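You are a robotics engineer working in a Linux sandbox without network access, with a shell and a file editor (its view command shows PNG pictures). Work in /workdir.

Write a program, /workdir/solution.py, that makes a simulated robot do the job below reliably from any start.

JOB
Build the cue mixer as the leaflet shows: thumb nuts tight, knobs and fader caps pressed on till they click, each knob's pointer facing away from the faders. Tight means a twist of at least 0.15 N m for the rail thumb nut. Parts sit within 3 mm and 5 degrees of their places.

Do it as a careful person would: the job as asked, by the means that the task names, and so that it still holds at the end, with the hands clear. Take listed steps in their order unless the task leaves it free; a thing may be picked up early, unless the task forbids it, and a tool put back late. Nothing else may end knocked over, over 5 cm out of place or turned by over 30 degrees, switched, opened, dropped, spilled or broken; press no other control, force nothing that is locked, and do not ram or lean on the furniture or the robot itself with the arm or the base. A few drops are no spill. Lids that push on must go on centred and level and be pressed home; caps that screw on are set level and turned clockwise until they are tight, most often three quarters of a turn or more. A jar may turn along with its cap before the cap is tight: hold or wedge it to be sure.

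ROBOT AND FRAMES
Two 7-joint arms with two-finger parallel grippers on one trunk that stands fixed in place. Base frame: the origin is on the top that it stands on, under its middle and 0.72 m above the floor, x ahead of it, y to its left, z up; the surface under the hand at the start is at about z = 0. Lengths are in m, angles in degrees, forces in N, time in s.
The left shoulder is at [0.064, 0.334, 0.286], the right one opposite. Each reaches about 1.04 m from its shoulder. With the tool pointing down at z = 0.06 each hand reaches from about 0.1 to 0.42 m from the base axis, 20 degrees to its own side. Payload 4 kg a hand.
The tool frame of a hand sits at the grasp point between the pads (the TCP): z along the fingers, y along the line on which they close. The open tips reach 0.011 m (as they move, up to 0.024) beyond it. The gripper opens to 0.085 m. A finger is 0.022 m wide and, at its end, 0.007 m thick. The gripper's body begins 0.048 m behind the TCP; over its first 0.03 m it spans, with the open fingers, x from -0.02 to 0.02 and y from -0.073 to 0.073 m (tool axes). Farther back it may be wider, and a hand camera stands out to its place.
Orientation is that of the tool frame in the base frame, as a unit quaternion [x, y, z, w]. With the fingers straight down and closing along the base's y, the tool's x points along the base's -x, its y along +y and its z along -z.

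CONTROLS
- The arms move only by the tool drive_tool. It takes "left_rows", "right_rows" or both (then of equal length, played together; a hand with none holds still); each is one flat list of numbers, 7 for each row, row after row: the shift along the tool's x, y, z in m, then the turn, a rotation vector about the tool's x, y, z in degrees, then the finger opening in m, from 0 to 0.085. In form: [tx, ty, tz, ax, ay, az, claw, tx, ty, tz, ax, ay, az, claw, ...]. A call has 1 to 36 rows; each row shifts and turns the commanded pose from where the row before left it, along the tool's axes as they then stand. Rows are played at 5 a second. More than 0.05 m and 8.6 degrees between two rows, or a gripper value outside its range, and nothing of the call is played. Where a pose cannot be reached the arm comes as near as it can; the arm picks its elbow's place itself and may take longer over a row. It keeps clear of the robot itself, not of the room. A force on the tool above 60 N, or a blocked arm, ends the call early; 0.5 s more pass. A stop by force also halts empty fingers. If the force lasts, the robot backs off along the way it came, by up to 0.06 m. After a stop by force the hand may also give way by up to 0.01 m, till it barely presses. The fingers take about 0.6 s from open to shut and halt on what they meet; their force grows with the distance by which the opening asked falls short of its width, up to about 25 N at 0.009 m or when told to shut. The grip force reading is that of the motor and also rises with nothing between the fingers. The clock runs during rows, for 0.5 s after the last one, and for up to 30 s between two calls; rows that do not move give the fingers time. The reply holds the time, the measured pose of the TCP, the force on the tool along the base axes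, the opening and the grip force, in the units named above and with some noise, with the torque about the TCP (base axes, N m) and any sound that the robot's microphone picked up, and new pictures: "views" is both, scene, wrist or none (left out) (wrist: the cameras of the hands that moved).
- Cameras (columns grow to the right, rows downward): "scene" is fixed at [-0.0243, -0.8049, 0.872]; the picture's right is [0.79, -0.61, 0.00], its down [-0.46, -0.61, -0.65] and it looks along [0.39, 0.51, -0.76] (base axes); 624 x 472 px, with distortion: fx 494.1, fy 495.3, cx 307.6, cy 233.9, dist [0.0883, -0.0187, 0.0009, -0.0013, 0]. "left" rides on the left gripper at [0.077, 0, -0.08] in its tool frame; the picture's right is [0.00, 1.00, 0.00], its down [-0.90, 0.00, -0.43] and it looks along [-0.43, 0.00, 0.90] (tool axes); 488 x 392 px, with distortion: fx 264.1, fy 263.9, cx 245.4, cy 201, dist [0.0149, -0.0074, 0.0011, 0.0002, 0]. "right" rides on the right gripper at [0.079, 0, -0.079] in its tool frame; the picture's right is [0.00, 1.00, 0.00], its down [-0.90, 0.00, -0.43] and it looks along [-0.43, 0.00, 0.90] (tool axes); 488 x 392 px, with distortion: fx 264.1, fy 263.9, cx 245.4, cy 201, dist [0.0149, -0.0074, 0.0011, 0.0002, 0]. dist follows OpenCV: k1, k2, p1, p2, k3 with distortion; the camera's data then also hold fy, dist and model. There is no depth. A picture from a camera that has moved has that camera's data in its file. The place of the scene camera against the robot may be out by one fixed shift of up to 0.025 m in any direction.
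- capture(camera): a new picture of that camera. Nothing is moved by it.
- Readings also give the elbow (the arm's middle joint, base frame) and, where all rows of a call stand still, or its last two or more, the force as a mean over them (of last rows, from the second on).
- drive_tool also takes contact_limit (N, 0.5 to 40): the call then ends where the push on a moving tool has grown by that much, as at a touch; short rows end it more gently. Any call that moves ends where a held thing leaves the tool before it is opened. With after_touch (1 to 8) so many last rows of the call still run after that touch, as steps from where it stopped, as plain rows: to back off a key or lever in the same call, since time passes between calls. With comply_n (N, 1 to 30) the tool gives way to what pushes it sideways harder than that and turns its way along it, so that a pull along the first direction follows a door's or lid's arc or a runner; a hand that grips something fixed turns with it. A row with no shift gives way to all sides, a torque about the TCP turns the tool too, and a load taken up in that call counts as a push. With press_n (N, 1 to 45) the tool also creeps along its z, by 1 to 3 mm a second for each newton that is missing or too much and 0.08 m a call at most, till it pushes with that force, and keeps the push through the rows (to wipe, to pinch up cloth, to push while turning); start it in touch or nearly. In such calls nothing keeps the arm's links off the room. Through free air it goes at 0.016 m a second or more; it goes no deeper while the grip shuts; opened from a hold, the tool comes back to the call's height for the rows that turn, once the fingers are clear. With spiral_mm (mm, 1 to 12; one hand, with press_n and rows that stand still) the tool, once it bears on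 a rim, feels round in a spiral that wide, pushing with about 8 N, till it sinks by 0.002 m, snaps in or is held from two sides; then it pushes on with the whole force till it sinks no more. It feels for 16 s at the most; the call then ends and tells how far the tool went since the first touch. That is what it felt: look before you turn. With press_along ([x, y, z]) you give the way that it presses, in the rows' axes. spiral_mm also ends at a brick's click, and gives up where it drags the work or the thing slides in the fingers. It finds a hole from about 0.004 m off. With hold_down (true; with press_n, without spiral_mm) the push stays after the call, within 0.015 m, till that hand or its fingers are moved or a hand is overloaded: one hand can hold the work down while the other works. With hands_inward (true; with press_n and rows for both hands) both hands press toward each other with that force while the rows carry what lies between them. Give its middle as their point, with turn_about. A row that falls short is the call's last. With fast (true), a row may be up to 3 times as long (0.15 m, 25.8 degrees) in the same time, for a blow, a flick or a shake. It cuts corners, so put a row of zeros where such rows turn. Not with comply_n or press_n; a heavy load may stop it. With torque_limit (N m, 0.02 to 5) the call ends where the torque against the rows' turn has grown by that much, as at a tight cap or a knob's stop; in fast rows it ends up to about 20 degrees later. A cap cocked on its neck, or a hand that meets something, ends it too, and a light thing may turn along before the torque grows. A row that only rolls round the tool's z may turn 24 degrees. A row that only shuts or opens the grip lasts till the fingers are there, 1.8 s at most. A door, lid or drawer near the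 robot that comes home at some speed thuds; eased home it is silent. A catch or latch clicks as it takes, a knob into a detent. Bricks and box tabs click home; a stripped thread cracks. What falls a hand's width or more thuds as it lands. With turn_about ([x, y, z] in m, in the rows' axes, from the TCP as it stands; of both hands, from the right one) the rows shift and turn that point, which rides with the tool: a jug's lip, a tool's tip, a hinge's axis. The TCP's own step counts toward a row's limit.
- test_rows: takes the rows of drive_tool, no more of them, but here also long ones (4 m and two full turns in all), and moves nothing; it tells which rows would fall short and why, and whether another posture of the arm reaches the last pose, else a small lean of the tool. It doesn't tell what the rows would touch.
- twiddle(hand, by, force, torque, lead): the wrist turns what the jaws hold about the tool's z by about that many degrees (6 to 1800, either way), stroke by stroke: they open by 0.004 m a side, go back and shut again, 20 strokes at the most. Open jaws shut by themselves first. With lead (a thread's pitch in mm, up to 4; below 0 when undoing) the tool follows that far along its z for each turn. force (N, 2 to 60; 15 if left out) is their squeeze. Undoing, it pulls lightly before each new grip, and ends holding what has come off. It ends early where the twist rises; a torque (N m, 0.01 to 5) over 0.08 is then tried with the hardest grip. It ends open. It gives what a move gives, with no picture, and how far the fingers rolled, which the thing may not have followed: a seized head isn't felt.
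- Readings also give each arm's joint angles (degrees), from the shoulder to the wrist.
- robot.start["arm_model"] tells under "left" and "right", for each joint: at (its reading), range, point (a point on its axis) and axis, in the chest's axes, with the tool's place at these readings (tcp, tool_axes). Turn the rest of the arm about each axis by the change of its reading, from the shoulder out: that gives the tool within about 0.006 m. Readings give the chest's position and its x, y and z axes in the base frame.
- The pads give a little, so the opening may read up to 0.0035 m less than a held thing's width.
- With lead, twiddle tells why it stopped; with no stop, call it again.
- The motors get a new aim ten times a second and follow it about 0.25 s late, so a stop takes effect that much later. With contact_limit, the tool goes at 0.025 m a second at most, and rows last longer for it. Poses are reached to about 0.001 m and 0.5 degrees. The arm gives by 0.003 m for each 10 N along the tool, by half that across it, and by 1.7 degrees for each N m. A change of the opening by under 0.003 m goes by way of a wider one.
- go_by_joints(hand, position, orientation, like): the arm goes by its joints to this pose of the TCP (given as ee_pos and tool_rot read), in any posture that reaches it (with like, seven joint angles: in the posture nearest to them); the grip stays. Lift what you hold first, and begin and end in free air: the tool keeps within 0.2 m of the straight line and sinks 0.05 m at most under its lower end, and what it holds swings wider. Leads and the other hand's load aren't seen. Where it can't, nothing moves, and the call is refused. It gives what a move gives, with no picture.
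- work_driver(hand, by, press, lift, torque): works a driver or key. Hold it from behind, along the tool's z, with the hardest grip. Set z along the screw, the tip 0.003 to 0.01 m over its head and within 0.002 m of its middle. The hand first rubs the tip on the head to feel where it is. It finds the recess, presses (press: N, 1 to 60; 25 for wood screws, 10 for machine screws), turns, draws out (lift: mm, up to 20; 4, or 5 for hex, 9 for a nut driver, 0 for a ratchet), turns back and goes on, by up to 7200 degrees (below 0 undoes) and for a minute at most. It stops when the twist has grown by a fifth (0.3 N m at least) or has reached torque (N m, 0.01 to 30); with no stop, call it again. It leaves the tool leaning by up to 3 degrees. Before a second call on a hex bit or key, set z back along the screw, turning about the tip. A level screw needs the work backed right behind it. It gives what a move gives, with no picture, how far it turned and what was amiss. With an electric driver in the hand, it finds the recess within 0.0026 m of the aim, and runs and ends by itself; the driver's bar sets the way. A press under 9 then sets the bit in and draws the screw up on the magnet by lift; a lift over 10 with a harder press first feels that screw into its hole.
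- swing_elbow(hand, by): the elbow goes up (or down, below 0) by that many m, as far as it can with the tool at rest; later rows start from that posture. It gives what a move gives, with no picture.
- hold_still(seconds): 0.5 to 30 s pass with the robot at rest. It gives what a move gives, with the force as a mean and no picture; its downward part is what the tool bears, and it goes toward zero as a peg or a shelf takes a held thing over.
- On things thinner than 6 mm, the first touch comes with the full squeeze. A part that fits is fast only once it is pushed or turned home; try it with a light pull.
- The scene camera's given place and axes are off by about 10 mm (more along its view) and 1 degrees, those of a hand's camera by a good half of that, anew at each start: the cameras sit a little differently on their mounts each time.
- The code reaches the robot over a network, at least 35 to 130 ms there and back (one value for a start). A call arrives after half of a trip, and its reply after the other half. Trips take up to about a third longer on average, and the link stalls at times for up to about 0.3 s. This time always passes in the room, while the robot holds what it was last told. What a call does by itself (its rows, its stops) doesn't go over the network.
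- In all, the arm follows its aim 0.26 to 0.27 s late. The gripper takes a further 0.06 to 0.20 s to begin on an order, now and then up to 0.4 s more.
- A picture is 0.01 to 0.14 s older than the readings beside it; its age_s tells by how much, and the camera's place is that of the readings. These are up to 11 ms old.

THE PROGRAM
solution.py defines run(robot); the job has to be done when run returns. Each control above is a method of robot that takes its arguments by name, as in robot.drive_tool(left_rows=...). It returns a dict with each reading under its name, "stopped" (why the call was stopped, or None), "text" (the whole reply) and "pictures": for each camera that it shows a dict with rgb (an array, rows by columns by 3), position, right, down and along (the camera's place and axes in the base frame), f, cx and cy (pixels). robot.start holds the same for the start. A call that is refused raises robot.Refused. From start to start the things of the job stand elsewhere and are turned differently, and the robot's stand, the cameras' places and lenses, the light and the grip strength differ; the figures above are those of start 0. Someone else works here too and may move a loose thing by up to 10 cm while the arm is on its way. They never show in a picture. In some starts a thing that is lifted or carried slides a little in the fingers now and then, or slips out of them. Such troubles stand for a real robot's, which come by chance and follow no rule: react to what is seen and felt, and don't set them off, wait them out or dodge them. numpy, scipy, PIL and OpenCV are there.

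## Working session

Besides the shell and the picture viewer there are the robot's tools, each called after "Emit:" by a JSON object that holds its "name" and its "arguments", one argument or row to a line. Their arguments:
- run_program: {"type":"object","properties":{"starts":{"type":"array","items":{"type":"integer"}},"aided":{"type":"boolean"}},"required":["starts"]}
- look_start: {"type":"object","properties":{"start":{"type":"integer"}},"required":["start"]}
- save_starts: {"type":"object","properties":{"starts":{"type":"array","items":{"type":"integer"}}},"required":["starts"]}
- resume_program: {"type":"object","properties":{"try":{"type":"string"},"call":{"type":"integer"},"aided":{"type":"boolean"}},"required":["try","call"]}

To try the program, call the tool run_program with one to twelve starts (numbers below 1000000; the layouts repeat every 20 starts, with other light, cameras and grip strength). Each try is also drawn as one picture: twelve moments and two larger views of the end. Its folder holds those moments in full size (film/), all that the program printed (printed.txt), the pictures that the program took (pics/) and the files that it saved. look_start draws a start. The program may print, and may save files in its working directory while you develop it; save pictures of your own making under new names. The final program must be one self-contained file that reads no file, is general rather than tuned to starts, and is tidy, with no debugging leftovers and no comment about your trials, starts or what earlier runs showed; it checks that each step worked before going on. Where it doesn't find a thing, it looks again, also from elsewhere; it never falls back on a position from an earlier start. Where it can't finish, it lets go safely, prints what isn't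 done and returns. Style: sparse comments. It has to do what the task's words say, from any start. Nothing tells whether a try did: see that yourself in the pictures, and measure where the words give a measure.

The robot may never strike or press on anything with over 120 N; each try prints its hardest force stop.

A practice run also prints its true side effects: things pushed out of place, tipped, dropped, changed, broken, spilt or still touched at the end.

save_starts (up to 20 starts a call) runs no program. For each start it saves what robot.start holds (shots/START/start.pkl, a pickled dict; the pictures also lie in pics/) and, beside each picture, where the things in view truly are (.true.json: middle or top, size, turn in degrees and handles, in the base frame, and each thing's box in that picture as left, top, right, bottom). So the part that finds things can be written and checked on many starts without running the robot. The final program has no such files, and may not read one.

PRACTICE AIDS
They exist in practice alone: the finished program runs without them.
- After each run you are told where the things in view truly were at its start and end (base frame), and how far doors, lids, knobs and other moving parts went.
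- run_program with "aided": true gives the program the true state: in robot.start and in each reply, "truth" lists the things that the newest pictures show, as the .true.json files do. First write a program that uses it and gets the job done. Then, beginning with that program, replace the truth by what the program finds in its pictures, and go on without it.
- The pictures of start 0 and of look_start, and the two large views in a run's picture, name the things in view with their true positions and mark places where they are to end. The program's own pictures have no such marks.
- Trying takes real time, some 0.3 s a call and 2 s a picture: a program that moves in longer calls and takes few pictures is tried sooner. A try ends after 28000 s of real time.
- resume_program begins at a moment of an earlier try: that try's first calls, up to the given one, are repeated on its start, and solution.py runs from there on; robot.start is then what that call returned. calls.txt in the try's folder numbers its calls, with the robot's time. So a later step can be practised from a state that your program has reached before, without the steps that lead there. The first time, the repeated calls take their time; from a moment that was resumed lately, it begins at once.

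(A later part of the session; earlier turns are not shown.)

```bash
cd /workdir; cat src/a_geom.py src/b_vision.py
```

```text
"""Builds the cue mixer with two arms. Lengths are in mm, angles in degrees, poses are 4x4 matrices."""
import itertools
import re

import cv2
import numpy as np
from scipy import ndimage
from scipy.optimize import least_squares
from scipy.spatial import cKDTree
from scipy.spatial.transform import Rotation

HANDS = ("left", "right")
SIDE = {"left": 1, "right": -1}
UP = np.array([0.0, 0.0, 1.0])
norm = np.linalg.norm


# ---------------------------------------------------------------- geometry

def pose(xyz=(0, 0, 0), yaw=0.0, pitch=0.0, roll=0.0):
    xyz = np.asarray(xyz, float)
    angles = np.stack(np.broadcast_arrays(yaw, pitch, roll, xyz[..., 0])[:3], -1)
    T = np.zeros(angles.shape[:-1] + (4, 4))
    turns = Rotation.from_euler("ZYX", angles.reshape(-1, 3), degrees=True).as_matrix()
    T[..., :3, :3] = turns.reshape(angles.shape[:-1] + (3, 3))
    T[..., :3, 3] = xyz
    T[..., 3, 3] = 1
    return T


def downward(xyz, yaw, lean=0.0):
    """Tool pose with its camera side toward yaw; a positive lean raises that side."""
    return pose(xyz, yaw, -np.asarray(lean, float), 180)


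def inv(T):
    return np.linalg.inv(T)


def apply(T, X):
    X = np.asarray(X, float)
    if X.ndim == 1:
        return T[..., :3, :3] @ X + T[..., :3, 3]
    return X @ np.swapaxes(T[..., :3, :3], -1, -2) + T[..., None, :3, 3]


def shifted(T, by):
    return pose(by) @ T


def nudged(T, step):
    """T after a shift and a turn (a rotation vector) along its own axes."""
    D = np.eye(4)
    D[:3, :3] = cv2.Rodrigues(np.radians(step[3:6]))[0]
    D[:3, 3] = step[:3]
    return T @ D


def unit(v):
    return v / np.maximum(norm(v, axis=-1, keepdims=True), 1e-9)


def wrap(angle):
    return (angle + 180) % 360 - 180


def azimuth(v):
    return np.degrees(np.arctan2(v[..., 1], v[..., 0]))


def heading(angle):
    a = np.radians(angle)
    return np.stack([np.cos(a), np.sin(a), 0 * a], -1)


def angle_between(a, b):
    return np.degrees(np.arccos(np.clip((unit(a) * unit(b)).sum(-1), -1, 1)))


def turn_between(A, B):
    trace = (A[..., :3, :3] * B[..., :3, :3]).sum((-1, -2))
    return np.degrees(np.arccos(np.clip((trace - 1) / 2, -1, 1)))


def grid(*axes):
    return np.stack(np.meshgrid(*axes, indexing="ij"), -1).reshape(-1, len(axes)).astype(float)


# ---------------------------------------------------------------- arm and gripper

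SHOULDER = {h: np.array([60.0, 330.0 * SIDE[h], 286.0]) for h in HANDS}
UPPER_ARM, FOREARM, WRIST = 420.8, 314.3, 309.5
JOINT_SIGNS = {"left": [-1, 1, 1, 1, 1, 1, 1], "right": [1, 1, -1, 1, -1, 1, -1]}
JOINT_LOW = np.array([-150, -60, -1, 12, -120, -113, -160])
JOINT_HIGH = np.array([95, 110, 1, 141.5, 120, 113, 160])


def joints(hand, T):
    """Elbow-up joint angles for tool poses."""
    w = T[..., :3, 3] - WRIST * T[..., :3, 2] - SHOULDER[hand]
    reach = norm(w, axis=-1)
    bend = np.arccos(np.clip((reach ** 2 - UPPER_ARM ** 2 - FOREARM ** 2) / (2 * UPPER_ARM * FOREARM), -1, 1))
    lift = np.arccos(w[..., 2] / reach) - np.arctan2(FOREARM * np.sin(bend), UPPER_ARM + FOREARM * np.cos(bend))
    forearm = pose(yaw=azimuth(w), pitch=np.degrees(lift + bend))
    M = np.swapaxes(forearm, -1, -2) @ T
    flip = np.where(M[..., 0, 2] < 0, -1, 1)
    wrist = [np.arctan2(flip * M[..., 1, 2], flip * M[..., 0, 2]), flip * np.arccos(np.clip(M[..., 2, 2], -1, 1)),
             np.arctan2(-flip * M[..., 2, 1], flip * M[..., 2, 0])]
    return np.degrees(np.stack([np.radians(azimuth(w)), lift, 0 * lift, bend] + wrist, -1)) * JOINT_SIGNS[hand]


def tool_at(hand, q):
    q = (q * JOINT_SIGNS[hand]).T
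    elbow = pose(SHOULDER[hand], q[0], q[1]) @ pose(UPPER_ARM * UP, q[2], q[3])
    return elbow @ pose(FOREARM * UP, q[4], q[5]) @ pose(WRIST * UP, q[6] + 180)


def slack(hand, T):
    """Degrees left to the nearest joint limit; below zero where the pose is out of reach."""
    q = joints(hand, T)
    return np.delete(np.minimum(q - JOINT_LOW, JOINT_HIGH - q), 2, -1).min(-1)


def fingertip(opening):
    return float(np.interp(opening, [0, 18, 30, 50, 85], [24.0, 24.3, 23.6, 20.9, 11.0]))


def gripper_boxes(opening, shut=None):
    """Low and high corners, in the tool frame, of the fingers as they go from opening to shut, and of the hand."""
    y, inner, tip = opening / 2, (opening if shut is None else shut) / 2, fingertip(opening)
    half = np.array([[(-11, inner, tip - 40), (11, y + 7.5, tip)],
                     [(-10, inner + 5, tip - 46), (10, y + 13, tip - 10)],
                     [(-15, 0, -48), (15, min(y + 38, 73), tip - 45)],
                     [(-20, 0, -100), (20, 60 + 0.3 * y, -48)]])
    rest = [[(-40, -44, -110), (40, 44, -78)], [(40, -28, -115), (105, 28, -66)], [(-46, -46, -350), (76, 46, -110)]]
    return np.concatenate([half, np.sort(half * [1, -1, 1], axis=1), rest])


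def corners(low, high):
    return grid(*zip(low, high))


def straight(A, B, step=40.0):
    """Poses from after A up to B."""
    count = max(1, int(np.ceil(max(norm(B[:3, 3] - A[:3, 3]) / step, turn_between(A, B) / 8))))
    D = inv(A) @ B
    whole = np.r_[D[:3, 3], Rotation.from_matrix(D[:3, :3]).as_rotvec(degrees=True)]
    return [nudged(A, whole * i / count) for i in range(1, count + 1)]


# ---------------------------------------------------------------- pictures

class Mount:
    """Correction of a hand camera's reported pose, and the colour in which it shows the table."""

    def __init__(self):
        self.shift = np.zeros(3)
        self.offset = np.zeros(6)
        self.table_colour = np.zeros(3)


class View:
    def __init__(self, hand, reply, mount):
        pic = reply["pictures"][hand]
        self.hand, self.mount, self.rgb = hand, mount, np.ascontiguousarray(pic["rgb"], np.uint8)
        self.focal, self.middle = np.array([pic["f"], pic.get("fy", pic["f"])]), np.array([pic["cx"], pic["cy"]])
        self.dist = np.array(pic.get("dist", np.zeros(5)), float)
        self.size = np.array(self.rgb.shape[1::-1])
        self.reported = pose(1000 * np.array(pic["position"]))
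        self.reported[:3, :3] = Rotation.from_matrix(np.transpose([pic["right"], pic["down"], pic["along"]])).as_matrix()
        self.tool, self.opening = tool_reading(reply, hand), 1000 * reply[hand + "_opening"]
        self.update()

    def place(self):
        self.T = nudged(shifted(self.reported, -self.mount.shift), self.mount.offset)
        self.eye = self.T[:3, 3]

    def update(self):
        """Applies the mount's correction and masks the gripper."""
        self.place()
        clear = np.zeros(self.rgb.shape[:2], np.uint8)
        clear[3:-3, 3:-3] = 1
        for box in gripper_boxes(self.opening)[:8]:
            self.blank(clear, apply(self.tool, corners(*box)), 2 if self.mount.offset.any() else 24)
        self.clear = clear

    def blank(self, mask, X, border):
        if ((X - self.eye) @ self.T[:3, 2]).min() > 5:
            hull = cv2.convexHull(np.clip(self.project(X), -5000, 5000).round().astype(np.int32))
            cv2.fillConvexPoly(mask, hull, 0)
            cv2.polylines(mask, [hull], True, 0, 2 * border + 1)

    def project(self, X):
        Y = (X - self.eye) @ self.T[:3, :3]
        depth = np.maximum(Y[..., 2], 1e-3)
        x, y = Y[..., 0] / depth, Y[..., 1] / depth
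        a, b = np.clip(x, -1.1, 1.1), np.clip(y, -1.1, 1.1)
        r = a * a + b * b
        k1, k2, p1, p2, k3 = self.dist
        gain = 1 + r * (k1 + r * (k2 + r * k3))
        bent = [x * gain + 2 * p1 * a * b + p2 * (r + 2 * a * a), y * gain + p1 * (r + 2 * b * b) + 2 * p2 * a * b]
        return np.stack(bent, -1) * self.focal + self.middle

    def lookup(self, image, uv):
        at = np.clip(uv, 0, self.size - 1).round().astype(int)
        return image[at[..., 1], at[..., 0]]

    def shows(self, X):
        return self.lookup(self.clear, self.project(X)) > 0

    def sample(self, uv):
        """Colours at a 2-D array of pixel positions."""
        return cv2.remap(self.rgb.astype(np.float32), np.clip(uv, -9, 999).astype(np.float32), None, cv2.INTER_CUBIC,
                         borderMode=cv2.BORDER_REPLICATE).clip(0)

    def scale(self, X):
        """Pixels for each mm at a point."""
        return self.focal[0] / max((X - self.eye) @ self.T[:3, 2], 30.0)


def tool_reading(reply, hand):
    T = pose(1000 * np.array(reply[hand + "_ee_pos"]))
    T[:3, :3] = Rotation.from_quat(reply[hand + "_tool_rot"]).as_matrix()
    return T


def log_colour(rgb):
    return np.log(rgb.astype(np.float32) + 10)


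# ---------------------------------------------------------------- shapes of the things

RIM, EDGE, LIGHTER, LIGHT_LINE, DARK_LINE = range(5)
TINTS = {"red": (1, -0.8, -0.2), "orange": (1, -0.6, -0.4), "blue": (-0.8, -0.2, 1), "black": (-0.5, -0.4, 0.3),
         "brass": (0.6, 0.5, -1.2), "cream": (1.0, -0.6, 0.5), "green": (-1.6, 1.9, -0.3), "yellow": (0.3, 1, -1.2),
         "grey": (-0.2, -1.6, 2.1), "steel": (-0.5, -0.8, 1.7), "wood": (1.2, -0.6, -0.6), "paper": (1.5, -1.6, 0.6)}


def line(a, b, kind=EDGE, count=8, facing=UP):
    """Rows of point, direction, facing and kind. A RIM has the tint on its left, a LIGHTER edge the dark."""
    a, b = np.array(a, float), np.array(b, float)
    points = a + (np.arange(count)[:, None] + 0.5) / count * (b - a)
    return np.c_[points, np.tile(np.r_[unit(b - a), facing, kind], (count, 1))]


def ring(centre, radius, count=32):
    return centre + radius * heading(np.arange(count) * 360 / count)


def circle(centre, radius, kind=EDGE, count=10, facing=UP):
    along = heading(np.arange(count) * 360 / count + 90)
    return np.c_[ring(centre, radius, count), along, np.tile(np.r_[facing, kind], (count, 1))]


def block(low, high, step=6.0):
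    """Points on the faces of a box."""
    X = grid(*[np.linspace(a, b, int(np.ceil((b - a) / step)) + 1) for a, b in zip(low, high)])
    return X[((X == low) | (X == high)).any(1)]


def lathe(profile, count=32):
    return np.concatenate([ring((0, 0, z), r, count) for r, z in profile])


class Shape:
    """hull: corners of the tinted convex body; marks: lines on it; solid: points on its whole surface.

    Of a shiny box only the upper face shows the tint, as its sides mirror the ground."""

    def __init__(self, hull, marks, solid, samples=32, shiny=False):
        self.hull, self.solid, self.samples, self.shiny = hull, np.concatenate(solid), samples, shiny
        self.marks = np.concatenate(marks) if marks else np.zeros((0, 10))
        self.radius = float(norm(self.solid, axis=1).max())

    def edges(self, view, T):
        """Model points that should lie on edges in the view, their pixels, image normals and kinds."""
        m = self.marks
        m = m[(unit(apply(inv(T), view.eye) - m[:, :3]) * m[:, 6:9]).sum(1) > 0.35]
        X, ahead, kind = m[:, :3], m[:, :3] + 0.2 * m[:, 3:6], m[:, 9]
        if self.hull is not None:
            hull = self.hull[np.argsort(np.sign(self.hull) @ T[2, :3])[4:]] if self.shiny else self.hull
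            uv = view.project(apply(T, hull))
            loop = cv2.convexHull(uv.astype(np.float32), clockwise=True, returnPoints=False)[:, 0]
            loop = np.r_[loop, loop[0]]
            run = np.r_[0, np.cumsum(norm(np.diff(uv[loop], axis=0), axis=1))]
            at = np.interp((np.arange(self.samples) + 0.5) / self.samples * run[-1], run, np.arange(len(run)))
            i = np.minimum(at.astype(int), len(loop) - 2)
            side = hull[loop[i + 1]] - hull[loop[i]]
            rim = hull[loop[i]] + (at - i)[:, None] * side
            X, ahead, kind = np.r_[X, rim], np.r_[ahead, rim + 0.2 * unit(side)], np.r_[kind, np.full(len(rim), RIM)]
        uv = view.project(apply(T, X))
        along = unit(view.project(apply(T, ahead)) - uv)
        return X, uv, along[:, ::-1] * [-1, 1], kind


STUDS = grid([-104, 104], [82, -82])
BAYS = (-66, -22, 22, 66)


def frame_shapes():
    """The frame by the marks that stay in view all through the job, and by all that it shows while it is empty."""
    trim = [line((100, -92.75, 38.6), (-100, -92.75, 38.6), RIM, 20), line((-100, -98.95, 38.6), (100, -98.95, 38.6), RIM, 20),
            line((-100, 100.05, 37.8), (100, 100.05, 37.8), EDGE, 16)]
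    bare = [circle((x, y, 41.3), 7.25) for x, y in STUDS] + [line((x, -12, 12), (x, 43, 12), LIGHT_LINE) for x in BAYS]
    for s in (-1, 1):
        trim += [line((s * 117.55, s * 66, 38.3), (s * 117.55, -s * 66, 38.3), RIM, 16),
                 line((s * 128, -s * 90, 38.3), (s * 128, s * 90, 38.3), RIM, 16)]
        bare += [line((s * 86.55, -65, 37.7), (s * 86.55, 65, 37.7), count=14),
                 line((-80, s * 71.35, 38), (80, s * 71.35, 38), count=14)]
    body = block((-128, -101, 3), (128, 101, 39), 7)
    solid = [body[body[:, 2] > 3]] + [lathe([(3, 50), (3, 59)], 6) + (x, y, 0) for x, y in STUDS]
    return Shape(None, trim, solid), Shape(None, trim + bare, solid)


FRAME_TRIM, BARE_FRAME = frame_shapes()
STRIP_SHAPE = Shape(corners((-21.3, -89.85, 6.15), (21.3, 89.85, 7.1)),
                    [line((0, -69, 7.2), (0, -56, 7.2), DARK_LINE, 4), line((0, -38, 7.2), (0, -26, 7.2), DARK_LINE, 4)],
                    [block((-21.5, -90, 5), (21.5, 90, 7.1)), block((-18, -70, -22), (18, 70, 4), 9),
                     block((-7, -12, 7), (7, 0, 21.5), 5), block((-4, -48, 7), (4, -46, 16)),
                     block((-3, 19, 7), (3, 25, 20.5)), block((-3, 54, 7), (3, 60, 20.5))], 64)
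RAIL_SHAPE = Shape(corners((-113.7, -7.8, -3.9), (113.7, 7.8, 3.9)),
                   [circle((x, 0, 4.3 * s), 3.45, LIGHTER, 10, s * UP) for x in (-104, 104) for s in (-1, 1)],
                   [block((-114, -8, -4.5), (114, 8, 4.5))], 72, shiny=True)
NUT_SHAPE = Shape(lathe([(6.9, -7.5), (10.75, -2.6), (10.7, 7.15)]),
                  [circle((0, 0, 7.5), 3.2, LIGHTER, 12), circle((0, 0, -7.5), 4, LIGHTER, 12, -UP),
                   circle((0, 0, 7.4), 10.3, count=14), circle((0, 0, -7.4), 7.1, count=14, facing=-UP)],
                  [lathe([(7, -7.5), (10.9, -2.5), (10.9, 2.5), (10.9, 7.5), (4, 7.5)], 16)])
KNOB_SHAPE = Shape(lathe([(9.3, -8.9), (9.3, -6), (8.4, 8.65)]), [], [lathe([(9.2, -9), (9.2, 0), (9.2, 9), (3, 9)], 16)])
POINTER = Shape(None, [line((0, 1.2, 9.7), (0, 8.6, 9.7), LIGHT_LINE, 12),
                       line((0, 9.4, -4), (0, 9.4, 7), LIGHT_LINE, 8, (0, 1, 0))], [KNOB_SHAPE.solid])
POINTER_EDGES = Shape(None, [line((s, 5 + 3.6 * s, 9.7), (s, 5 - 3.6 * s, 9.7), LIGHTER) for s in (-1.05, 1.05)]
                      + [line((s, 9.4, 1.5 - 5.3 * s), (s, 9.4, 1.5 + 5.3 * s), LIGHTER, 6, (0, 1, 0)) for s in (-1.05, 1.05)],
                      [KNOB_SHAPE.solid])
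CAP_SHAPE = Shape(corners((-7.9, -10.9, -6.65), (7.9, 10.9, 6.1)), [line((-6, 0, 7.4), (6, 0, 7.4), LIGHT_LINE)],
                  [block((-8, -11, -7), (8, 11, 7), 5)])
LEAFLET_LEAN = 29.5
LEAFLET = Shape(apply(pose(pitch=LEAFLET_LEAN), corners((0, -215, 0), (0, 215, 300))), [],
                [apply(pose(pitch=LEAFLET_LEAN), block((0, -218, 0), (0, 218, 305), 12))], 60)


# ---------------------------------------------------------------- fitting shapes to pictures

def edge_maps(view, tint, low, high, spread):
    """For 16 directions, how clearly the tint falls off that way, within a window of the picture."""
    window = np.s_[low[1]:high[1], low[0]:high[0]]
    f = cv2.GaussianBlur(log_colour(view.rgb[window]) @ np.float32(tint), (0, 0), 0.9)
    gx, gy = cv2.Sobel(f, -1, 1, 0) / -8, cv2.Sobel(f, -1, 0, 1) / -8
    size = np.hypot(gx, gy) + 1e-6
    strength = size / (size + 0.05)
    kernel = cv2.getStructuringElement(cv2.MORPH_ELLIPSE, (2 * spread + 1,) * 2)
    maps = np.array([cv2.dilate(strength * np.clip((gx * c + gy * s) / size, 0, 1) ** 6, kernel)
                     for c, s, _ in heading(np.arange(16) * 22.5).astype(np.float32)])
    maps[:, view.clear[window] == 0] = 0.25
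    return maps


def search(shape, tint, views, centres, turns, step, keep=4):
    """The best distinct poses among all the centres and turns, each with the share of its outline that is seen."""
    middle = centres.mean(0)
    scores = np.zeros((len(turns), len(centres)), np.float32)
    for view in views:
        at = view.project(centres)
        reach = 1.6 * shape.radius * view.scale(middle) + 4
        low = np.clip(at.min(0) - reach, 0, view.size - 8).astype(int)
        high = np.clip(at.max(0) + reach, low + 8, view.size).astype(int)
        pad = int(min(2 * reach, 120))
        maps = edge_maps(view, tint, low, high, int(0.6 * step * view.scale(middle)))
        maps = np.pad(maps, ((0, 0), (pad, pad), (pad, pad)), constant_values=0.25)
        stride = np.array([1, maps.shape[2]])
        moves = (at - view.project(middle)).round().astype(int) @ stride
        for i, turn in enumerate(turns):
            _, uv, normal, kind = shape.edges(view, shifted(turn, middle))
            way = (azimuth(normal) / 22.5).round().astype(int) % 16
            start = (way * maps[0].size + (uv - low + pad).round().astype(int) @ stride)[kind == RIM]
            if len(start):
                scores[i] += maps.take(start[:, None] + moves, mode="clip").mean(0)
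    where, best = scores.argmax(1), scores.max(1) / len(views)
    found = []
    for i in np.argsort(-best):
        T = shifted(turns[i], centres[where[i]])
        if all(turn_between(T, U) > 25 or norm(T[:3, 3] - U[:3, 3]) > 4 * step for _, U in found):
            found.append((best[i], T))
            if len(found) == keep:
                break
    return found


def measure(shape, tint, view, T, window, fine):
    """Looks along the normals of the model's edges. Gives model points, pixels found, normals and weights."""
    X, uv, normal, kind = shape.edges(view, T)
    use = (view.lookup(view.clear, uv) > 0) & (fine | (kind == RIM))
    X, uv, normal, kind = X[use], uv[use], normal[use], kind[use, None]
    if not len(X):
        return X, uv, normal, np.zeros(0)
    steps = np.arange(-window - 4, window + 4.01, 0.25)
    colours = view.sample(uv[:, None] + steps[:, None] * normal[:, None])
    response = fall = -4 * ndimage.gaussian_filter1d(log_colour(colours) @ tint, 3.2, axis=1, order=1)
    if fine:
        grey = colours.mean(2)
        level = grey.mean(1, keepdims=True)
        slope = 4 * norm(ndimage.gaussian_filter1d(colours, 2.4, axis=1, order=1), axis=2) / (level + 10)
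        width = np.clip(3.4 * view.scale(T[:3, 3]), 4.5, 8)
        ridge = -3 * width ** 2 * ndimage.gaussian_filter1d(grey - level, width, axis=1, order=2) / (level + 10)
        rising = np.gradient(grey, axis=1) > 0
        response = np.select([kind == RIM, kind == EDGE, kind == LIGHTER, kind == LIGHT_LINE],
                             [slope * np.clip(0.4 + fall / 0.04, 0, 1), slope, slope * rising, ridge], -ridge)
    response, steps = response[:, 16:-16], steps[16:-16]
    inner = response[:, 1:-1]
    peaks = np.where((inner >= response[:, :-2]) & (inner > response[:, 2:]), inner, 0)
    k = (peaks / (1 + (steps[1:-1] / window) ** 2)).argmax(1)
    rows = np.arange(len(k))
    a, b, c = response[rows, k], response[rows, k + 1], response[rows, k + 2]
    offset = steps[k + 1] + np.clip(0.125 * (a - c) / np.minimum(a - 2 * b + c, -1e-9), -0.25, 0.25)
    return X, uv + offset[:, None] * normal, normal, np.clip(peaks[rows, k] / 0.05 - 0.3, 0, 1)


def refine(shape, tint, views, T, windows=(5, 3, 2, 1.5, 1.5), free=(30,) * 6, axes=np.eye(4)):
    """Fits a pose to the edges in the views. free: how far it is expected to be off, along and about the axes.

    Gives the pose and the share of the model's edges that agree with the pictures."""
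    pivot = shifted(axes, T[:3, 3] - axes[:3, 3])
    start, moved, quality = inv(pivot) @ T, np.zeros(6), 0.0
    prior = np.diag(0.25 / np.square(free))
    for window in windows:
        found = [measure(shape, tint, view, T, window, window <= 2) for view in views]
        weight = np.concatenate([f[3] for f in found])
        if weight.sum() < 5:
            return T, 0.0
        poses = np.array([nudged(pivot, moved + d) @ start for d in np.r_[np.zeros((1, 6)), 0.01 * np.eye(6)]])
        errors = np.hstack([((view.project(apply(poses, X)) - uv) * normal).sum(-1)
                            for view, (X, uv, normal, _) in zip(views, found)])
        error, J, step = errors[0], (errors[1:] - errors[0]).T / 0.01, np.zeros(6)
        for softness in (window, window / 2, window / 4, window / 4):
            w = weight / (1 + ((error + J @ step) / softness) ** 2)
            step = -np.linalg.solve((J.T * w) @ J + prior, (J.T * w) @ error + prior @ moved)
        moved += step
        T = nudged(pivot, moved) @ start
        quality = float(np.mean(weight * np.exp(-((error + J @ step) / 0.8) ** 2)))
    return T, quality


def find_frame(views):
    """The frame's pose from the view that shows it best, or None."""
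    best = (0.5, None)
    for view in views:
        along = view.T[:3, 2]
        below = view.eye - along * (view.eye[2] - 38) / along[2]
        centres = grid(np.arange(-330, 331, 8), np.arange(-330, 331, 8), [-38]) + below
        centres = centres[view.shows(centres + 38 * UP)]
        found = search(FRAME_TRIM, TINTS["wood"], [view], centres, pose(yaw=np.arange(0, 360, 4)), 8, 1)
        best = max([best] + found, key=lambda fit: fit[0])
    return best[1]


def frame_near(views, frame, step):
    centres = frame[:3, 3] + grid(np.arange(-36, 37, 3), np.arange(-36, 37, 3), [0])
    turns = pose(yaw=azimuth(frame[:3, 0]) + np.arange(-4, 5))
    return search(FRAME_TRIM, TINTS["wood"], views, centres, turns, step, 1)[0][1]


def refit_frame(views, frame, windows, reach):
    T, quality = refine(FRAME_TRIM, TINTS["wood"], views, frame, windows, (reach, reach, 0.01, 0.01, 0.01, reach / 4))
    return quality, pose([T[0, 3], T[1, 3], 0], azimuth(T[:3, 0]))


def calibrate(views, frame):
    """Fits the hand cameras' mounts and the frame's pose to pictures of the bare frame."""
    mounts = {view.hand: view.mount for view in views}
    for hand, mount in mounts.items():
        own = [view for view in views if view.hand == hand]
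        A = np.concatenate([np.c_[view.reported[:3, :3], np.eye(3)] for view in own] + [0.05 * np.eye(6)[3:]])
        b = np.concatenate([view.reported[:3, 3] - view.tool[:3, 3] for view in own] + [np.zeros(3)])
        mount.shift = np.linalg.lstsq(A, b, rcond=None)[0][3:]
    used, found = [], []
    for view in views:
        view.place()
        if view.shows(apply(frame, FRAME_TRIM.marks[:, :3])).mean() > 0.55:
            T, quality = refine(BARE_FRAME, TINTS["wood"], [view], frame_near([view], frame, 8), (9, 6, 4, 3, 2, 1.5),
                                (30, 30, 15, 1, 1, 5))
            if quality > 0.36:
                used.append(view)
                found.append(measure(BARE_FRAME, TINTS["wood"], view, T, 1.5, True))

    def errors(x):
        for i, mount in enumerate(mounts.values()):
            mount.offset = x[3 + 6 * i:9 + 6 * i]
        T, out = pose([x[0], x[1], 0], x[2]), [x[3:] * np.tile([0.03] * 3 + [0.3] * 3, len(mounts))]
        for view, (X, uv, normal, weight) in zip(used, found):
            view.place()
            out.append(weight * ((view.project(apply(T, X)) - uv) * normal).sum(1))
        return np.concatenate(out)

    x = np.concatenate([frame[:2, 3], [azimuth(frame[:3, 0])]] + [mount.offset for mount in mounts.values()])
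    for softness in (3, 0.4, 0.2):
        x = least_squares(errors, x, loss="soft_l1" if softness > 1 else "cauchy", f_scale=softness, max_nfev=25).x
        errors(x)
        frame = pose([x[0], x[1], 0], x[2])
        found = [measure(BARE_FRAME, TINTS["wood"], view, frame, 1.5, True) for view in used]
    for view in views:
        view.update()
    return frame
```

```bash
cd /workdir; cat src/c_world.py | head -c 29500
```

```text
# ---------------------------------------------------------------- colours

# Log of red over green, of blue over green and of green, each less the table's.
PAINTS = {"table": [(0, 0, 0.1), (0, 0, -0.4), (0, 0.01, -0.9)],
          "board": [(0.23, -0.28, 0.15), (0.27, -0.34, -0.3), (0.13, -0.16, -0.1), (0.22, -0.25, -0.8)],
          "grey": [(0.055, 0.1, 0.15), (0.055, 0.1, -0.2), (0, 0.15, 0.55)],
          "black": [(0.06, 0.08, -0.7), (0.05, 0.06, -1.4), (0.15, -0.05, -1.2)],
          "cream": [(0.11, -0.08, 0.33), (0.04, -0.04, 0.55)],
          "paper": [(0.13, 0.03, 0.2)],
          "green": [(-0.34, -0.33, -0.05), (-0.2, -0.2, 0.2)],
          "yellow": [(0.22, -0.68, 0.25), (0.32, -0.65, -0.5), (0.1, -0.42, 0.45), (0.2, -0.5, -0.9)],
          "orange": [(0.62, -0.45, -0.3), (0.5, -0.35, 0.1), (0.65, -0.4, -1)],
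          "red": [(0.85, -0.03, -0.7), (0.45, 0.02, -0.1)],
          "blue": [(-0.27, 0.5, -0.5), (-0.1, 0.4, 0.1)]}
LABELS = list(PAINTS)
SHOWS_AS = {"brass": ["yellow", "cream"], "steel": ["grey"], "black": ["black", "grey"], "ground": ["table", "board"],
            "print": ["paper", "cream"], "any": LABELS[2:]}


def chroma(rgb):
    r, g, b = np.moveaxis(log_colour(rgb), -1, 0)
    return np.stack([r - g, b - g, g], -1)


def table_colour(views):
    """The commonest bright colour in the views."""
    C = np.concatenate([chroma(cv2.blur(v.rgb, (5, 5))[::4, ::4])[v.clear[::4, ::4] > 0] for v in views])
    C = C[C[:, 2] > np.percentile(C[:, 2], 90) - 0.5]
    counts, a, b = np.histogram2d(C[:, 0], C[:, 1], bins=120, range=[(-0.6, 0.6), (-0.8, 0.4)])
    i, j = np.unravel_index(ndimage.gaussian_filter(counts, 1).argmax(), counts.shape)
    return np.median(C[norm(C[:, :2] - [a[i], b[j]], axis=1) < 0.05], 0)


def paint_of(view, rgb):
    """The nearest paint to each of a 2-D array of colours."""
    weights = np.float32([1, 1, 0.03])
    paints = np.float32([paint for name in LABELS for paint in PAINTS[name]])
    owners = np.uint8([i for i, name in enumerate(LABELS) for _ in PAINTS[name]])
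    return np.array([owners[(2 * row @ (paints * weights).T - paints ** 2 @ weights).argmax(1)]
                     for row in chroma(rgb) - np.float32(view.mount.table_colour)])


def paint_labels(view):
    labels = paint_of(view, cv2.GaussianBlur(view.rgb, (0, 0), 0.7))
    green = np.ascontiguousarray(view.rgb[..., 1])
    labels[counts_as("ground")[labels] & (green < 0.55 * cv2.medianBlur(green, 31))] = LABELS.index("black")
    return labels


def counts_as(colour):
    return np.array([name in SHOWS_AS.get(colour, [colour]) for name in LABELS])


def share_showing(colour, views, X):
    hits = [counts_as(colour)[paint_of(v, v.sample(v.project(X)[None]))[0]][v.shows(X)] for v in views]
    return np.concatenate(hits + [[False]]).mean()


class Mosaic:
    """What share of the views show each colour over each cell of the table. Known things are left out."""

    CELL = 4.0
    CORNER = np.array([-220.0, -1100.0])
    SIZE = (330, 550)

    def __init__(self, views):
        self.views = views
        self.labels = [(paint_labels(view) + 1) * view.clear for view in views]
        self.cache = {}

    @classmethod
    def point(cls, cells, z):
        xy = cls.CORNER + cls.CELL * np.asarray(cells)
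        return np.concatenate([xy, np.full(xy.shape[:-1] + (1,), z)], -1)

    @classmethod
    def cell(cls, X):
        at = np.clip(((X[..., :2] - cls.CORNER) / cls.CELL).round().astype(int), 0, np.array(cls.SIZE) - 1)
        return at[..., 0], at[..., 1]

    def leave_out(self, X, border=1):
        for view, labels in zip(self.views, self.labels):
            view.blank(labels, X, border)

    def share(self, colour, z):
        """The share of the views that show the colour, and how many views see the cell."""
        if z not in self.cache:
            X = self.point(np.moveaxis(np.indices(self.SIZE), 0, -1), z)
            self.cache = {z: [view.lookup(np.arange(view.clear.size, dtype=np.int32).reshape(view.clear.shape),
                                          view.project(X)) for view in self.views]}
        found = np.array([labels.take(at) for labels, at in zip(self.labels, self.cache[z])])
        seen = (found > 0).sum(0).astype(np.float32)
        return np.r_[False, counts_as(colour)][found].sum(0).astype(np.float32) / np.maximum(seen, 1), seen

    def contrast(self, share, length, width, yaws, apart=1):
        """How much more of the share lies in a rectangle than round it, at its best yaw."""
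        reach = int((length / 2 + 16) / self.CELL)
        X = grid(*[np.arange(-reach, reach + 1) * self.CELL] * 2, [0])
        maps = []
        for yaw in yaws:
            out = (abs(apply(pose(yaw=-yaw), X)[:, :2]) - [length / 2, width / 2]).max(1).reshape(2 * reach + 1, -1)
            inside, around = out <= 0, (out > 7) & (out <= 15)
            maps.append(cv2.filter2D(share, -1, np.float32(inside / inside.sum() - apart * around / around.sum())))
        return np.max(maps, 0), np.asarray(yaws)[np.argmax(maps, 0)]

    def peaks(self, score, least, apart):
        found = []
        cells = np.argwhere((score > least) & (score >= ndimage.maximum_filter(score, 3)))
        for cell in sorted(cells, key=lambda c: -score[tuple(c)]):
            if all(norm(cell - other) * self.CELL > apart for other in found):
                found.append(cell)
        return [tuple(cell) for cell in found]


# ---------------------------------------------------------------- parts and their places

class Kind:
    """hold: middle of what the fingers pinch; depth: how far the tips go past it; widths: across its y and x;
    spins: turns about z that leave it the same; entry: how far over its seat it first meets the mixer."""

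    def __init__(self, name, shape, hold, depth, widths, spins=(0,), entry=0.0):
        self.name, self.shape, self.hold, self.depth = name, shape, np.array(hold, float), depth
        self.widths, self.spins, self.entry = widths, np.array(spins, float), entry
        self.round = widths[0] == widths[1]
        self.small = shape.radius < 20


STRIP = Kind("strip", STRIP_SHAPE, (0, -6, 14), 5, (12, 14), entry=24)
RAIL = Kind("rail", RAIL_SHAPE, (0, 0, 0), 2.7, (16, None), (0, 180), 18)
NUT = Kind("thumb nut", NUT_SHAPE, (0, 0, 2.5), 5, (21.7, 21.7), range(0, 360, 30), 9)
KNOB = Kind("knob", KNOB_SHAPE, (0, 0, 0), 4, (18.4, 18.4), entry=11.2)
CAP = Kind("fader cap", CAP_SHAPE, (0, 0, 0), 4, (22, 16), (0, 180), 9.4)
FRAME = Kind("frame", BARE_FRAME, (0, 0, 30), 6, (None, 7))
SMALL_KINDS = {"red": (KNOB, CAP), "blue": (KNOB, CAP), "black": (KNOB, CAP), "orange": (CAP,), "brass": (NUT,)}


class Thing:
    """A loose part. A small one has no kind until it has been looked at closely."""

    def __init__(self, kind, colour, T, certainty=1.0):
        self.kind, self.colour, self.T, self.certainty, self.trouble = kind, colour, T, certainty, 0

    @property
    def middle(self):
        return self.T[:3, 3]

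    def points(self):
        return apply(self.T, self.kind.shape.solid if self.kind else lathe([(13, -6), (13, 3), (13, 12), (4, 12)], 16))


class Slot:
    def __init__(self, kind, colour, xyz):
        self.kind, self.colour, self.T = kind, colour, pose(xyz)
        self.done = self.doubtful = self.latched = False

    @property
    def loose(self):
        return self.kind in (KNOB, CAP) and not self.latched

    def __str__(self):
        return f"{self.colour} {self.kind.name} at ({self.T[0, 3]:.0f}, {self.T[1, 3]:.0f})"


def leaflet_steps():
    """The places on the frame, in the leaflet's order."""
    knobs = ("red", "blue", "black")
    return ([Slot(STRIP, colour, (x, 0, 34)) for x, colour in zip(BAYS, ("cream", "green", "yellow", "grey"))]
            + [Slot(RAIL, "steel", (0, y, 45.4)) for y in (82, -82)]
            + [Slot(NUT, "brass", (x, y, 57.5)) for x, y in STUDS]
            + [Slot(KNOB, colour, (x, y, 52)) for y in (57, 22) for x, colour in zip(BAYS, knobs)]
            + [Slot(CAP, colour, (x, -47, 48.1)) for x, colour in zip(BAYS, knobs + ("orange",))])


# ---------------------------------------------------------------- recognising parts

def line_contrast(views, T, X, across):
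    """How much brighter each line of points X on the part's top is than its flanks, and how well the top is seen."""
    total, weight = np.zeros(len(X)), 0.0
    for view in views:
        middle = apply(T, X.mean((0, 1)))
        facing = unit(view.eye - middle) @ T[:3, 2] - 0.2
        if facing > 0 and view.shows(middle):
            on, a, b = (view.sample(view.project(apply(T, X + s * across[:, None]))).mean(2) for s in (0, 1, -1))
            level = 0.5 * np.exp(view.mount.table_colour[2]) + 0.5 * np.median(a + b) / 2
            total += facing * np.median(on - np.where(on > (a + b) / 2, np.maximum(a, b), np.minimum(a, b)), 1) / level
            weight += facing
    return total / max(weight, 1e-6), weight


def aligned_pointer(colour, views, T):
    """The knob's pose turned so that its y lies on the stripe over its top and side, and how clear that stripe is."""
    m, turns, total = POINTER.marks, T @ pose(yaw=np.arange(0, 360, 3.0)), 0.0
    for view in views:
        on, a, b = (log_colour(view.sample(view.project(apply(turns, m[:, :3] + [s, 0, 0]))).min(2)) for s in (0, 2.3, -2.3))
        facing = (unit(apply(inv(turns), view.eye)[:, None] - m[:, :3]) * m[:, 6:9]).sum(2) > 0.3
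        total += (np.tanh((on - np.maximum(a, b)) / 0.2).clip(-0.2) * facing).mean(1) / len(views)
    total = ndimage.gaussian_filter1d(total, 1, mode="wrap")
    T = turns[total.argmax()]
    stripe, aside = (POINTER_EDGES, 1.2) if len(views) == 1 else (POINTER, 0.1)
    fit = refine(stripe, TINTS[colour], views, T, (2, 1.5, 1.5), (aside, aside, 0.3, 0.1, 0.1, 20), T)[0]
    return T @ pose(yaw=azimuth(T[:3, :3].T @ fit[:3, 0])), total.max()


def markings(kind, views, T):
    """Evidence that the part's printed side and ends are the way round that T has them."""
    if kind is KNOB:
        angles = np.arange(0, 360, 4.0)
        spokes = heading(angles + 90)[:, None] * np.linspace(2, 7, 7)[:, None] + 9.2 * UP
        contrast, seen = line_contrast(views, T, spokes, 2.6 * heading(angles))
        return seen * np.tanh((contrast.max() - 0.07) / 0.07)
    if kind is CAP:
        contrast, seen = line_contrast(views, T, grid(np.linspace(-5, 5, 7), [0], [7.2])[None], 2.6 * heading([90]))
        return seen * np.tanh((contrast[0] - 0.05) / 0.07)
    if kind is STRIP:
        slot = grid([0], np.r_[-68:-53:2, -40:-26:2], [6.7])
        contrast, seen = line_contrast(views, T, slot[None], 4 * heading([0]))
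        return -seen * contrast[0]
    return 0.0


def colour_match(shape, colour, views, T):
    middle = shape.hull.mean(0)
    inner = middle + np.concatenate([(shape.hull - middle) * k for k in (0.45, 0.6, 0.75)])
    return min(1.0, share_showing(colour, views, apply(T, inner)) / 0.5)


def judge(kind, colour, views, T):
    """Refines a pose and gives it with a score of how well edges and colours agree."""
    shape = kind.shape
    T, quality = refine(shape, TINTS[colour], views, T, (3, 2, 1.5, 1.5) if kind.small else (7, 5, 3, 2, 1.5, 1.5))
    filled = 1.0 if kind.small else share_showing("any", views, apply(T, 0.8 * shape.solid[::7]))
    sunk = max(0.0, -2.5 - apply(T, shape.solid)[:, 2].min())
    return quality * colour_match(shape, colour, views, T) * filled ** 2 / (1 + sunk / 3), T


def right_way_round(kind, colour, views, T):
    """Among the poses with the same outline, the one that the markings and the part's footing speak for."""
    body = pose(kind.shape.hull.mean(0) * (kind is not KNOB))
    twins = [T @ body @ pose(yaw=yaw, roll=roll) @ inv(body)
             for roll in (0, 180) for yaw in ((0, 180) if kind is STRIP else (0,))]
    options = []
    for twin in twins:
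        score, twin = judge(kind, colour, views, twin)
        options.append((score + markings(kind, views, twin) + 0.1 * twin[2, 2], score, twin))
    _, score, T = max(options, key=lambda option: option[0])
    return score, T


def resting_turns(kind, yaws, flat):
    """Ways that a part may stand (flat), or lie and lean."""
    if flat:
        return pose(roll=[0, 180]) if kind is NUT else pose(yaw=[0.0] if kind.round else yaws)
    if kind.round:
        yaw, pitch = grid(np.arange(0, 360, 20), np.arange(22.5, 181 if kind is NUT else 91, 22.5)).T
        return pose(yaw=yaw, pitch=pitch) @ pose(yaw=-yaw)
    if kind is CAP:
        leans = [(0, r) for r in (-60, -30, 30, 60, 90)] + [(p, 0) for p in (-60, -30, 30, 60, 90)]
        return np.concatenate([pose(0 * UP, yaws, *lean) for lean in leans])
    if kind is STRIP:
        yaw, pitch, roll = grid(yaws, [-14, 0, 14], [-82, -50, -22, 0, 22, 50, 82]).T
        return pose(yaw=yaw, roll=pitch) @ pose(pitch=roll)
    return pose(0 * UP, *grid(yaws, [-16, -8, 0, 8, 16], [0, 45, 90, 135]).T)


def recognise(kinds, colour, views, near, reach, enough=0.72):
    """The best of the kinds within reach of a rough pose, as score, kind and pose."""
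    best = (0.0, None, None)
    for flat in (True, False):
        for kind in kinds:
            step = 1.5 if kind.small else 4.0
            span = np.arange(-reach, reach + 0.1, step)
            centres = near[:3, 3] + grid(span, span, span[near[2, 3] + span > 3])
            yaws = np.arange(0, 180, 12.0) if kind.small else azimuth(near[:3, 0]) + np.arange(-12, 13, 3.0)
            for _, T in search(kind.shape, TINTS[colour], views, centres, resting_turns(kind, yaws, flat), step):
                score, T = judge(kind, colour, views, T)
                if score > best[0]:
                    best = (score, kind, T)
        if best[0] > enough:
            break
    if best[0] < 0.2:
        return best
    score, T = right_way_round(best[1], colour, views, best[2])
    T = settled(best[1], T)
    return score, best[1], aligned_pointer(colour, views, T)[0] if best[1] is KNOB else T


def pose_in_hand(thing, view, T):
    """The pose of a held part that may have slid in the fingers, or None if it does not show there."""
    kind, best = thing.kind, (0.45 + 0.35 * (thing.kind is KNOB), None)
    free = (0.1, 0.3, 4, 0.1, 0.1, 0.1) if kind.small else (1.5, 0.4, 4, 0.3, 4, 0.5)
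    for drop in np.arange(-1.5, 10, 1.5):
        S, quality = refine(kind.shape, TINTS[thing.colour], [view], shifted(T, -drop * UP),
                            (2, 2, 1.5) if kind.small else (5, 3, 2, 1.5, 1.5), free, view.tool)
        if kind is KNOB:
            S, stripe = aligned_pointer(thing.colour, [view], S)
            quality = (quality + stripe) * (stripe > 0.3)
        slide = S[:3, 3] - T[:3, 3]
        best = max(best, (quality - 0.015 * norm(slide), T if kind is RAIL and slide[2] > 2 else S), key=lambda fit: fit[0])
    return best[1]


def sits_right(slot, views, frame, degrees):
    shape, goal = slot.kind.shape, frame @ slot.T
    T, quality = refine(shape, TINTS[slot.colour], views, goal, (2, 2, 1.5, 1.5), (3, 3, 3, 0.3, 0.3, 0.3))
    if slot.kind is KNOB:
        T = aligned_pointer(slot.colour, views, T)[0]
    there = quality * colour_match(shape, slot.colour, views, T) > (0.52 if slot.kind is RAIL else 0.27)
    off = norm(apply(T - goal, shape.hull), axis=1).max()
    return there and off < (3 if slot.kind.small else 4) and turn_between(T, goal) < degrees


def settled(kind, T):
    """The pose without the small errors that resting flat on the table or a board rules out."""
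    up = T[2, :3]
    rests = [UP, -UP] + ([unit(up * [1, 1, 0])] if kind.round else list(heading([0, 90, 180, 270])))
    rest = max(rests, key=lambda r: r @ up)
    if angle_between(rest, up) < (9 if kind.small else 1.5):
        T = nudged(T, np.r_[0, 0, 0, unit(np.cross(rest, up)) * angle_between(rest, up)])
        foot = apply(T, kind.shape.solid)[:, 2].min()
        for ground in (0, BOARD):
            if abs(foot - ground) < 2:
                T = shifted(T, (ground - foot) * UP)
    return T


# ---------------------------------------------------------------- what is where

BOARD = 9.0
ONE_SIDE = [0, 1, 2, 3, 8, 9, 10]
BULK_MARGINS = np.array([0, 0, 2, 4, 5, 5, 8])


def lowest_corners(boxes, up):
    """How high over the TCP each of the hand's boxes or its mirror image ends, with that tool direction up."""
    up = np.where([False, True, False], -abs(up), up)
    return (boxes * up[..., None, None, :]).min(-2).sum(-1)


def fixed_points():
    """The arms' bases and the mast between them."""
    foot = [(r, 10) for r in range(0, 50, 10)]
    column = lathe(foot + [(52 if z < 190 else 72, z) for z in range(10, 390, 15)])
    mast = lathe(foot + [(52 if z < 95 else 30, z) for z in range(10, 760, 14)], 24)
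    return [column + SHOULDER[hand] * [1, 1, 0] for hand in HANDS] + [mast, block((-130, -25, 95), (73, 25, 116), 10)]


class Obstacles:
    def __init__(self, points, shunned):
        self.points, self.shunned = np.concatenate(points), shunned
        self.tree = cKDTree(self.points[self.points[:, 2] > BOARD + 0.5])

    def clearance(self, T, opening, shut=None):
        """The least room round the hand, up to 20 mm."""
        boxes = gripper_boxes(opening, shut)[ONE_SIDE]
        room = T[2, 3] + lowest_corners(boxes, T[2, :3])
        X = apply(inv(T), self.points[self.points[:, 2] > room.min() - 28])
        X[:, 1] = abs(X[:, 1])
        X = X[(X[:, 1] < 100) & (abs(X[:, 0] - 30) < 105) & (X[:, 2] < 45)]
        if len(X):
            room = np.minimum(room, np.maximum(boxes[:, None, 0] - X, X - boxes[:, None, 1]).max(2).min(1))
        return min((room - BULK_MARGINS).min(), 20.0)

    def distance(self, X):
        return min(self.tree.query(X, distance_upper_bound=40)[0].min(), 40.0)


class World:
    def __init__(self):
        self.frame, self.frame_drawn = None, False
        self.slots = leaflet_steps()
        self.things, self.not_found, self.shunned = [], [], []
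        self.fixed = fixed_points()
        self.leaflet, self.clutter, self.racks = [], [], []
        self.top = self.table = self.boards = np.zeros(Mosaic.SIZE, bool)

    def mixer_points(self):
        return [apply(self.frame, BARE_FRAME.solid)] + [apply(self.frame @ slot.T, slot.kind.shape.solid)
                                                         for slot in self.slots if slot.done]

    def obstacles(self, but=None):
        mixer = [] if self.frame is None or (but and but.kind is FRAME) else self.mixer_points()
        return Obstacles(self.fixed + self.leaflet + self.clutter + mixer + [Mosaic.point(np.argwhere(self.boards), BOARD)]
                         + [thing.points() for thing in self.things if thing is not but], self.shunned)

    def free_room(self, but=None):
        """For each cell, the distance to the nearest thing, rail rack, or edge of a board or of the table."""
        free, points = self.table.copy(), self.obstacles(but).points
        for X in self.racks + [points[points[:, 2] != BOARD]]:
            free[Mosaic.cell(X)] = False
        return sum(ndimage.distance_transform_edt(free & level) for level in (self.boards, ~self.boards)) * Mosaic.CELL

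    def outlying(self, X):
        """How far each point lies outside the part of the table that the big things span; below zero inside it."""
        known = np.concatenate(self.mixer_points() + self.leaflet + self.fixed[:2] + [Mosaic.point(np.argwhere(self.boards), 0)])
        outline = cv2.convexHull(known[known[:, 2] < 40, :2].astype(np.float32))
        return -np.array([cv2.pointPolygonTest(outline, (x, y), True) for x, y, _ in X])

    def on_mixer(self, at):
        return (abs(apply(inv(self.frame), at)[:2]) < [135, 108]).all()

    def rules_out(self, kind, T):
        """Whether what looks like a loose part there is one that is fitted already, or a feature of the mixer."""
        T = inv(self.frame) @ T
        if any(slot.done and slot.kind.small == kind.small and norm((slot.T - T)[:3, 3]) < 9 for slot in self.slots):
            return True
        X = abs(apply(T, kind.shape.solid))
        sunk = (X < [125, 98, 35.5]).all(1).any() or (X < [86, 88, 38]).all(1).any()
        on_handle = norm(grid(BAYS, [0], [34]) + STRIP.hold - T[:3, 3], axis=1).min() < 11
        return kind is not STRIP and (sunk or on_handle)

    def hear(self, sounds, at):
        """Keeps track, by the sounds made at a place, of which knobs and caps are latched."""
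        def distance(slot):
            return norm(apply(self.frame, slot.T[:3, 3]) - at)

        for sound in re.findall("snap|click|pop", sounds) if self.frame is not None else ():
            slots = [slot for slot in self.slots if (slot.latched if sound == "pop" else slot.loose) and distance(slot) < 90]
            if slots:
                min(slots, key=distance).latched = sound != "pop"

    def short_of(self, colour):
        wanted = sum(slot.colour == colour and not slot.done for slot in self.slots)
        return max(0, wanted - sum(thing.colour == colour for thing in self.things))

    def take_stock(self, views):
        """Maps the table and all that lies on it anew."""
        mosaic = Mosaic(views)
        self.things = []
        self.find_leaflet(mosaic)
        table, seen = mosaic.share("table", 0)
        table = ndimage.binary_opening((table > 0.4) | (table * seen > 1.5), iterations=3)
        outline = cv2.convexHull(np.argwhere(table)[:, ::-1].astype(np.int32))
        self.top = cv2.fillConvexPoly(np.zeros(Mosaic.SIZE, np.uint8), outline, 1) > 0
        boards = np.zeros(Mosaic.SIZE, np.uint8)
        wood = ndimage.binary_opening((mosaic.share("board", BOARD)[0] > 0.5) & self.top)
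        patches, count = ndimage.label(ndimage.binary_dilation(wood, iterations=7) & ~table)
        for i in range(1, count + 1):
            cells = np.argwhere(wood & (patches == i))
            if len(cells) > 400:
                cv2.fillConvexPoly(boards, cv2.convexHull(cells[:, ::-1].astype(np.int32)), 1)
        self.boards = boards > 0
        self.clutter = []
        self.find_long_parts(mosaic)
        known = np.zeros(Mosaic.SIZE, bool)
        known[Mosaic.cell(self.obstacles().points)] = True
        known = ndimage.binary_fill_holes(ndimage.binary_dilation(known, iterations=7))
        unknown = ndimage.binary_opening(self.top & (seen > 0) & ~table & ~known, iterations=6)
        self.clutter = [Mosaic.point(np.argwhere(unknown[::3, ::3]) * 3, z) for z in (20, 60, 100, 135)]
        self.table = self.top & ~unknown
        self.find_small_parts(mosaic)

    def find_leaflet(self, mosaic):
        """Takes the place and turn with the most paper on the leaflet's face and the least round it."""
        heights = np.array([4, 50, 110, 180])
        evidence = []
        for z in heights:
            paper, seen = mosaic.share("print", z)
            evidence.append(np.sqrt(seen) * (1.3 * paper - 0.3 - mosaic.share("table", z)[0]))
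        inside, around = grid([0], np.arange(-200, 201, 20), heights), grid([0], [-255, -235, 235, 255], heights)
        X = np.concatenate([inside, around, grid([-20], np.arange(-200, 201, 20), heights[:1])])
        X[:, 0] += 5 + X[:, 2] * np.tan(np.radians(LEAFLET_LEAN))
        weights = np.where(np.arange(len(X)) < len(inside), 1.0, -1.0)
        best = (0.0, None)
        for yaw in range(-100, 101, 4):
            moves = (apply(pose(yaw=yaw), X)[:, :2] / -Mosaic.CELL).round().astype(int)
            score = sum(w * np.roll(evidence[i], by, (0, 1)) for w, i, by in zip(weights, heights.searchsorted(X[:, 2]), moves))
            if score.max() > best[0]:
                best = (score.max(), pose(Mosaic.point(np.unravel_index(score.argmax(), Mosaic.SIZE), 0), yaw))
        if best[1] is not None:
            T = refine(LEAFLET, TINTS["paper"], mosaic.views, best[1], (9, 6, 4, 3, 2), (20, 20, 0.01, 0.01, 0.01, 5))[0]
            self.leaflet = [apply(T, LEAFLET.solid)]

    def leave_out_known(self, mosaic, mixer=True):
        for X in self.leaflet + [thing.points() for thing in self.things] + (self.mixer_points() if mixer else []):
            mosaic.leave_out(X)
        for hand in HANDS:
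            mosaic.leave_out(lathe([(48, 0), (48, 200)]) + SHOULDER[hand] * [1, 1, 0])

    def doubt(self, colour, at):
        """How often a close look there has not found a part of that colour."""
        return sum(c == colour and norm((at - where)[:2]) < 15 for c, where in self.not_found)

    def find_long_parts(self, mosaic, z=30):
        self.leave_out_known(mosaic, z < 40)
        wanted = dict.fromkeys((slot.kind, slot.colour) for slot in self.slots[::-1] if not slot.kind.small)
        for own_colour, (kind, colour) in itertools.product((True, False), wanted):
            for _ in range(self.short_of(colour)):
                share = mosaic.share(colour if own_colour else "any", z)[0] * self.top
                score, yaws = mosaic.contrast(share, *((170, 36) if kind is STRIP else (220, 14)), range(0, 180, 6))
                best = (0.7 if own_colour else 0.5, None)
                for cell in mosaic.peaks(score, 0.25, 30)[:3]:
                    T = pose(Mosaic.point(cell, z - 4), yaws[cell] - 90 * (kind is STRIP))
                    views = sorted(mosaic.views, key=lambda v: angle_between(v.eye - T[:3, 3], UP) / 200
                                   - v.shows(apply(T, kind.shape.solid[::9])).mean())
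                    quality, _, fit = recognise([kind], colour, views[:3], T, 20, 0.45)
                    merit = (score[cell] + quality) / (1 + 0.5 * self.doubt(colour, T[:3, 3]))
                    if merit > best[0]:
                        best = (merit, fit if quality > 0.4 else T)
                    if merit > 1:
                        break
                if best[1] is not None:
                    self.things.append(Thing(kind, colour, best[1]))
                    mosaic.leave_out(self.things[-1].points())

    def find_small_parts(self, mosaic):
        taken = np.zeros(Mosaic.SIZE, bool)
        points = self.obstacles().points
        for X in self.leaflet + [points[(points[:, 2] > BOARD + 0.5) & (points[:, 2] < 90)]]:
            taken[Mosaic.cell(X)] = True
        taken = ndimage.binary_erosion(ndimage.binary_fill_holes(ndimage.binary_dilation(taken, iterations=4)), iterations=3)
        allowed = ndimage.binary_erosion(self.table, iterations=4) & ~taken
        allowed &= ndimage.uniform_filter(mosaic.share("ground", 9)[0], 15) > 0.25
        spots = []
        for z, colour in itertools.product((9, 18), SMALL_KINDS):
            share, seen = mosaic.share(colour, z)
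            score = mosaic.contrast(share, 16, 16, [0], 2)[0] * allowed * seen / (seen + 0.3)
            spots += [(score[cell], colour, Mosaic.point(cell, z)) for cell in mosaic.peaks(score, 0.33, 17)]
        for score, colour, at in sorted(spots, key=lambda spot: -spot[0]):
            if self.doubt(colour, at) < 3 and all(norm((at - thing.middle)[:2]) > 17 for thing in self.things):
                self.things.append(Thing(None, colour, pose(at), score))

    def find_on_mixer(self, slot, views, least):
        """Adds the likeliest part for the slot that lies loose on or against the mixer."""
        kind, colour = slot.kind, slot.colour
        step, tile, heights = (3, 48, np.arange(46, 62, 3)) if kind.small else (5, 70, np.arange(25, 71, 7.5))
        turns = resting_turns(kind, np.arange(0, 180, 18 if kind.small else 4), True)
        if kind.small:
            turns = np.concatenate([turns, resting_turns(kind, np.arange(0, 180, 30), False)[::3 if kind.round else 1]])
        span = np.arange(-tile / 2, tile / 2, step)
        found = []
        for middle in apply(self.frame, tile * grid(np.arange(-2.5, 3), np.arange(-2, 3), [0])):
            found += search(kind.shape, TINTS[colour], views, middle + grid(span, span, heights), turns, step, 2)
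        found = [T for _, T in sorted(found, key=lambda fit: -fit[0]) if not self.rules_out(kind, shifted(T, 4 * UP))]
        best = (least, None)
        for near in [self.frame @ slot.T] + found[:8]:
            score, _, T = recognise([kind], colour, views, near, 6 if kind.small else 16)
            if score > best[0] and not self.rules_out(kind, T):
                best = max(best, (score / (1 + 0.3 * self.doubt(colour, T[:3, 3])), T), key=lambda fit: fit[0])
        if best[1] is not None and all(norm(thing.middle - best[1][:3, 3]) > 9 for thing in self.things):
            self.things.append(Thing(kind, colour, best[1], 0.5))
```

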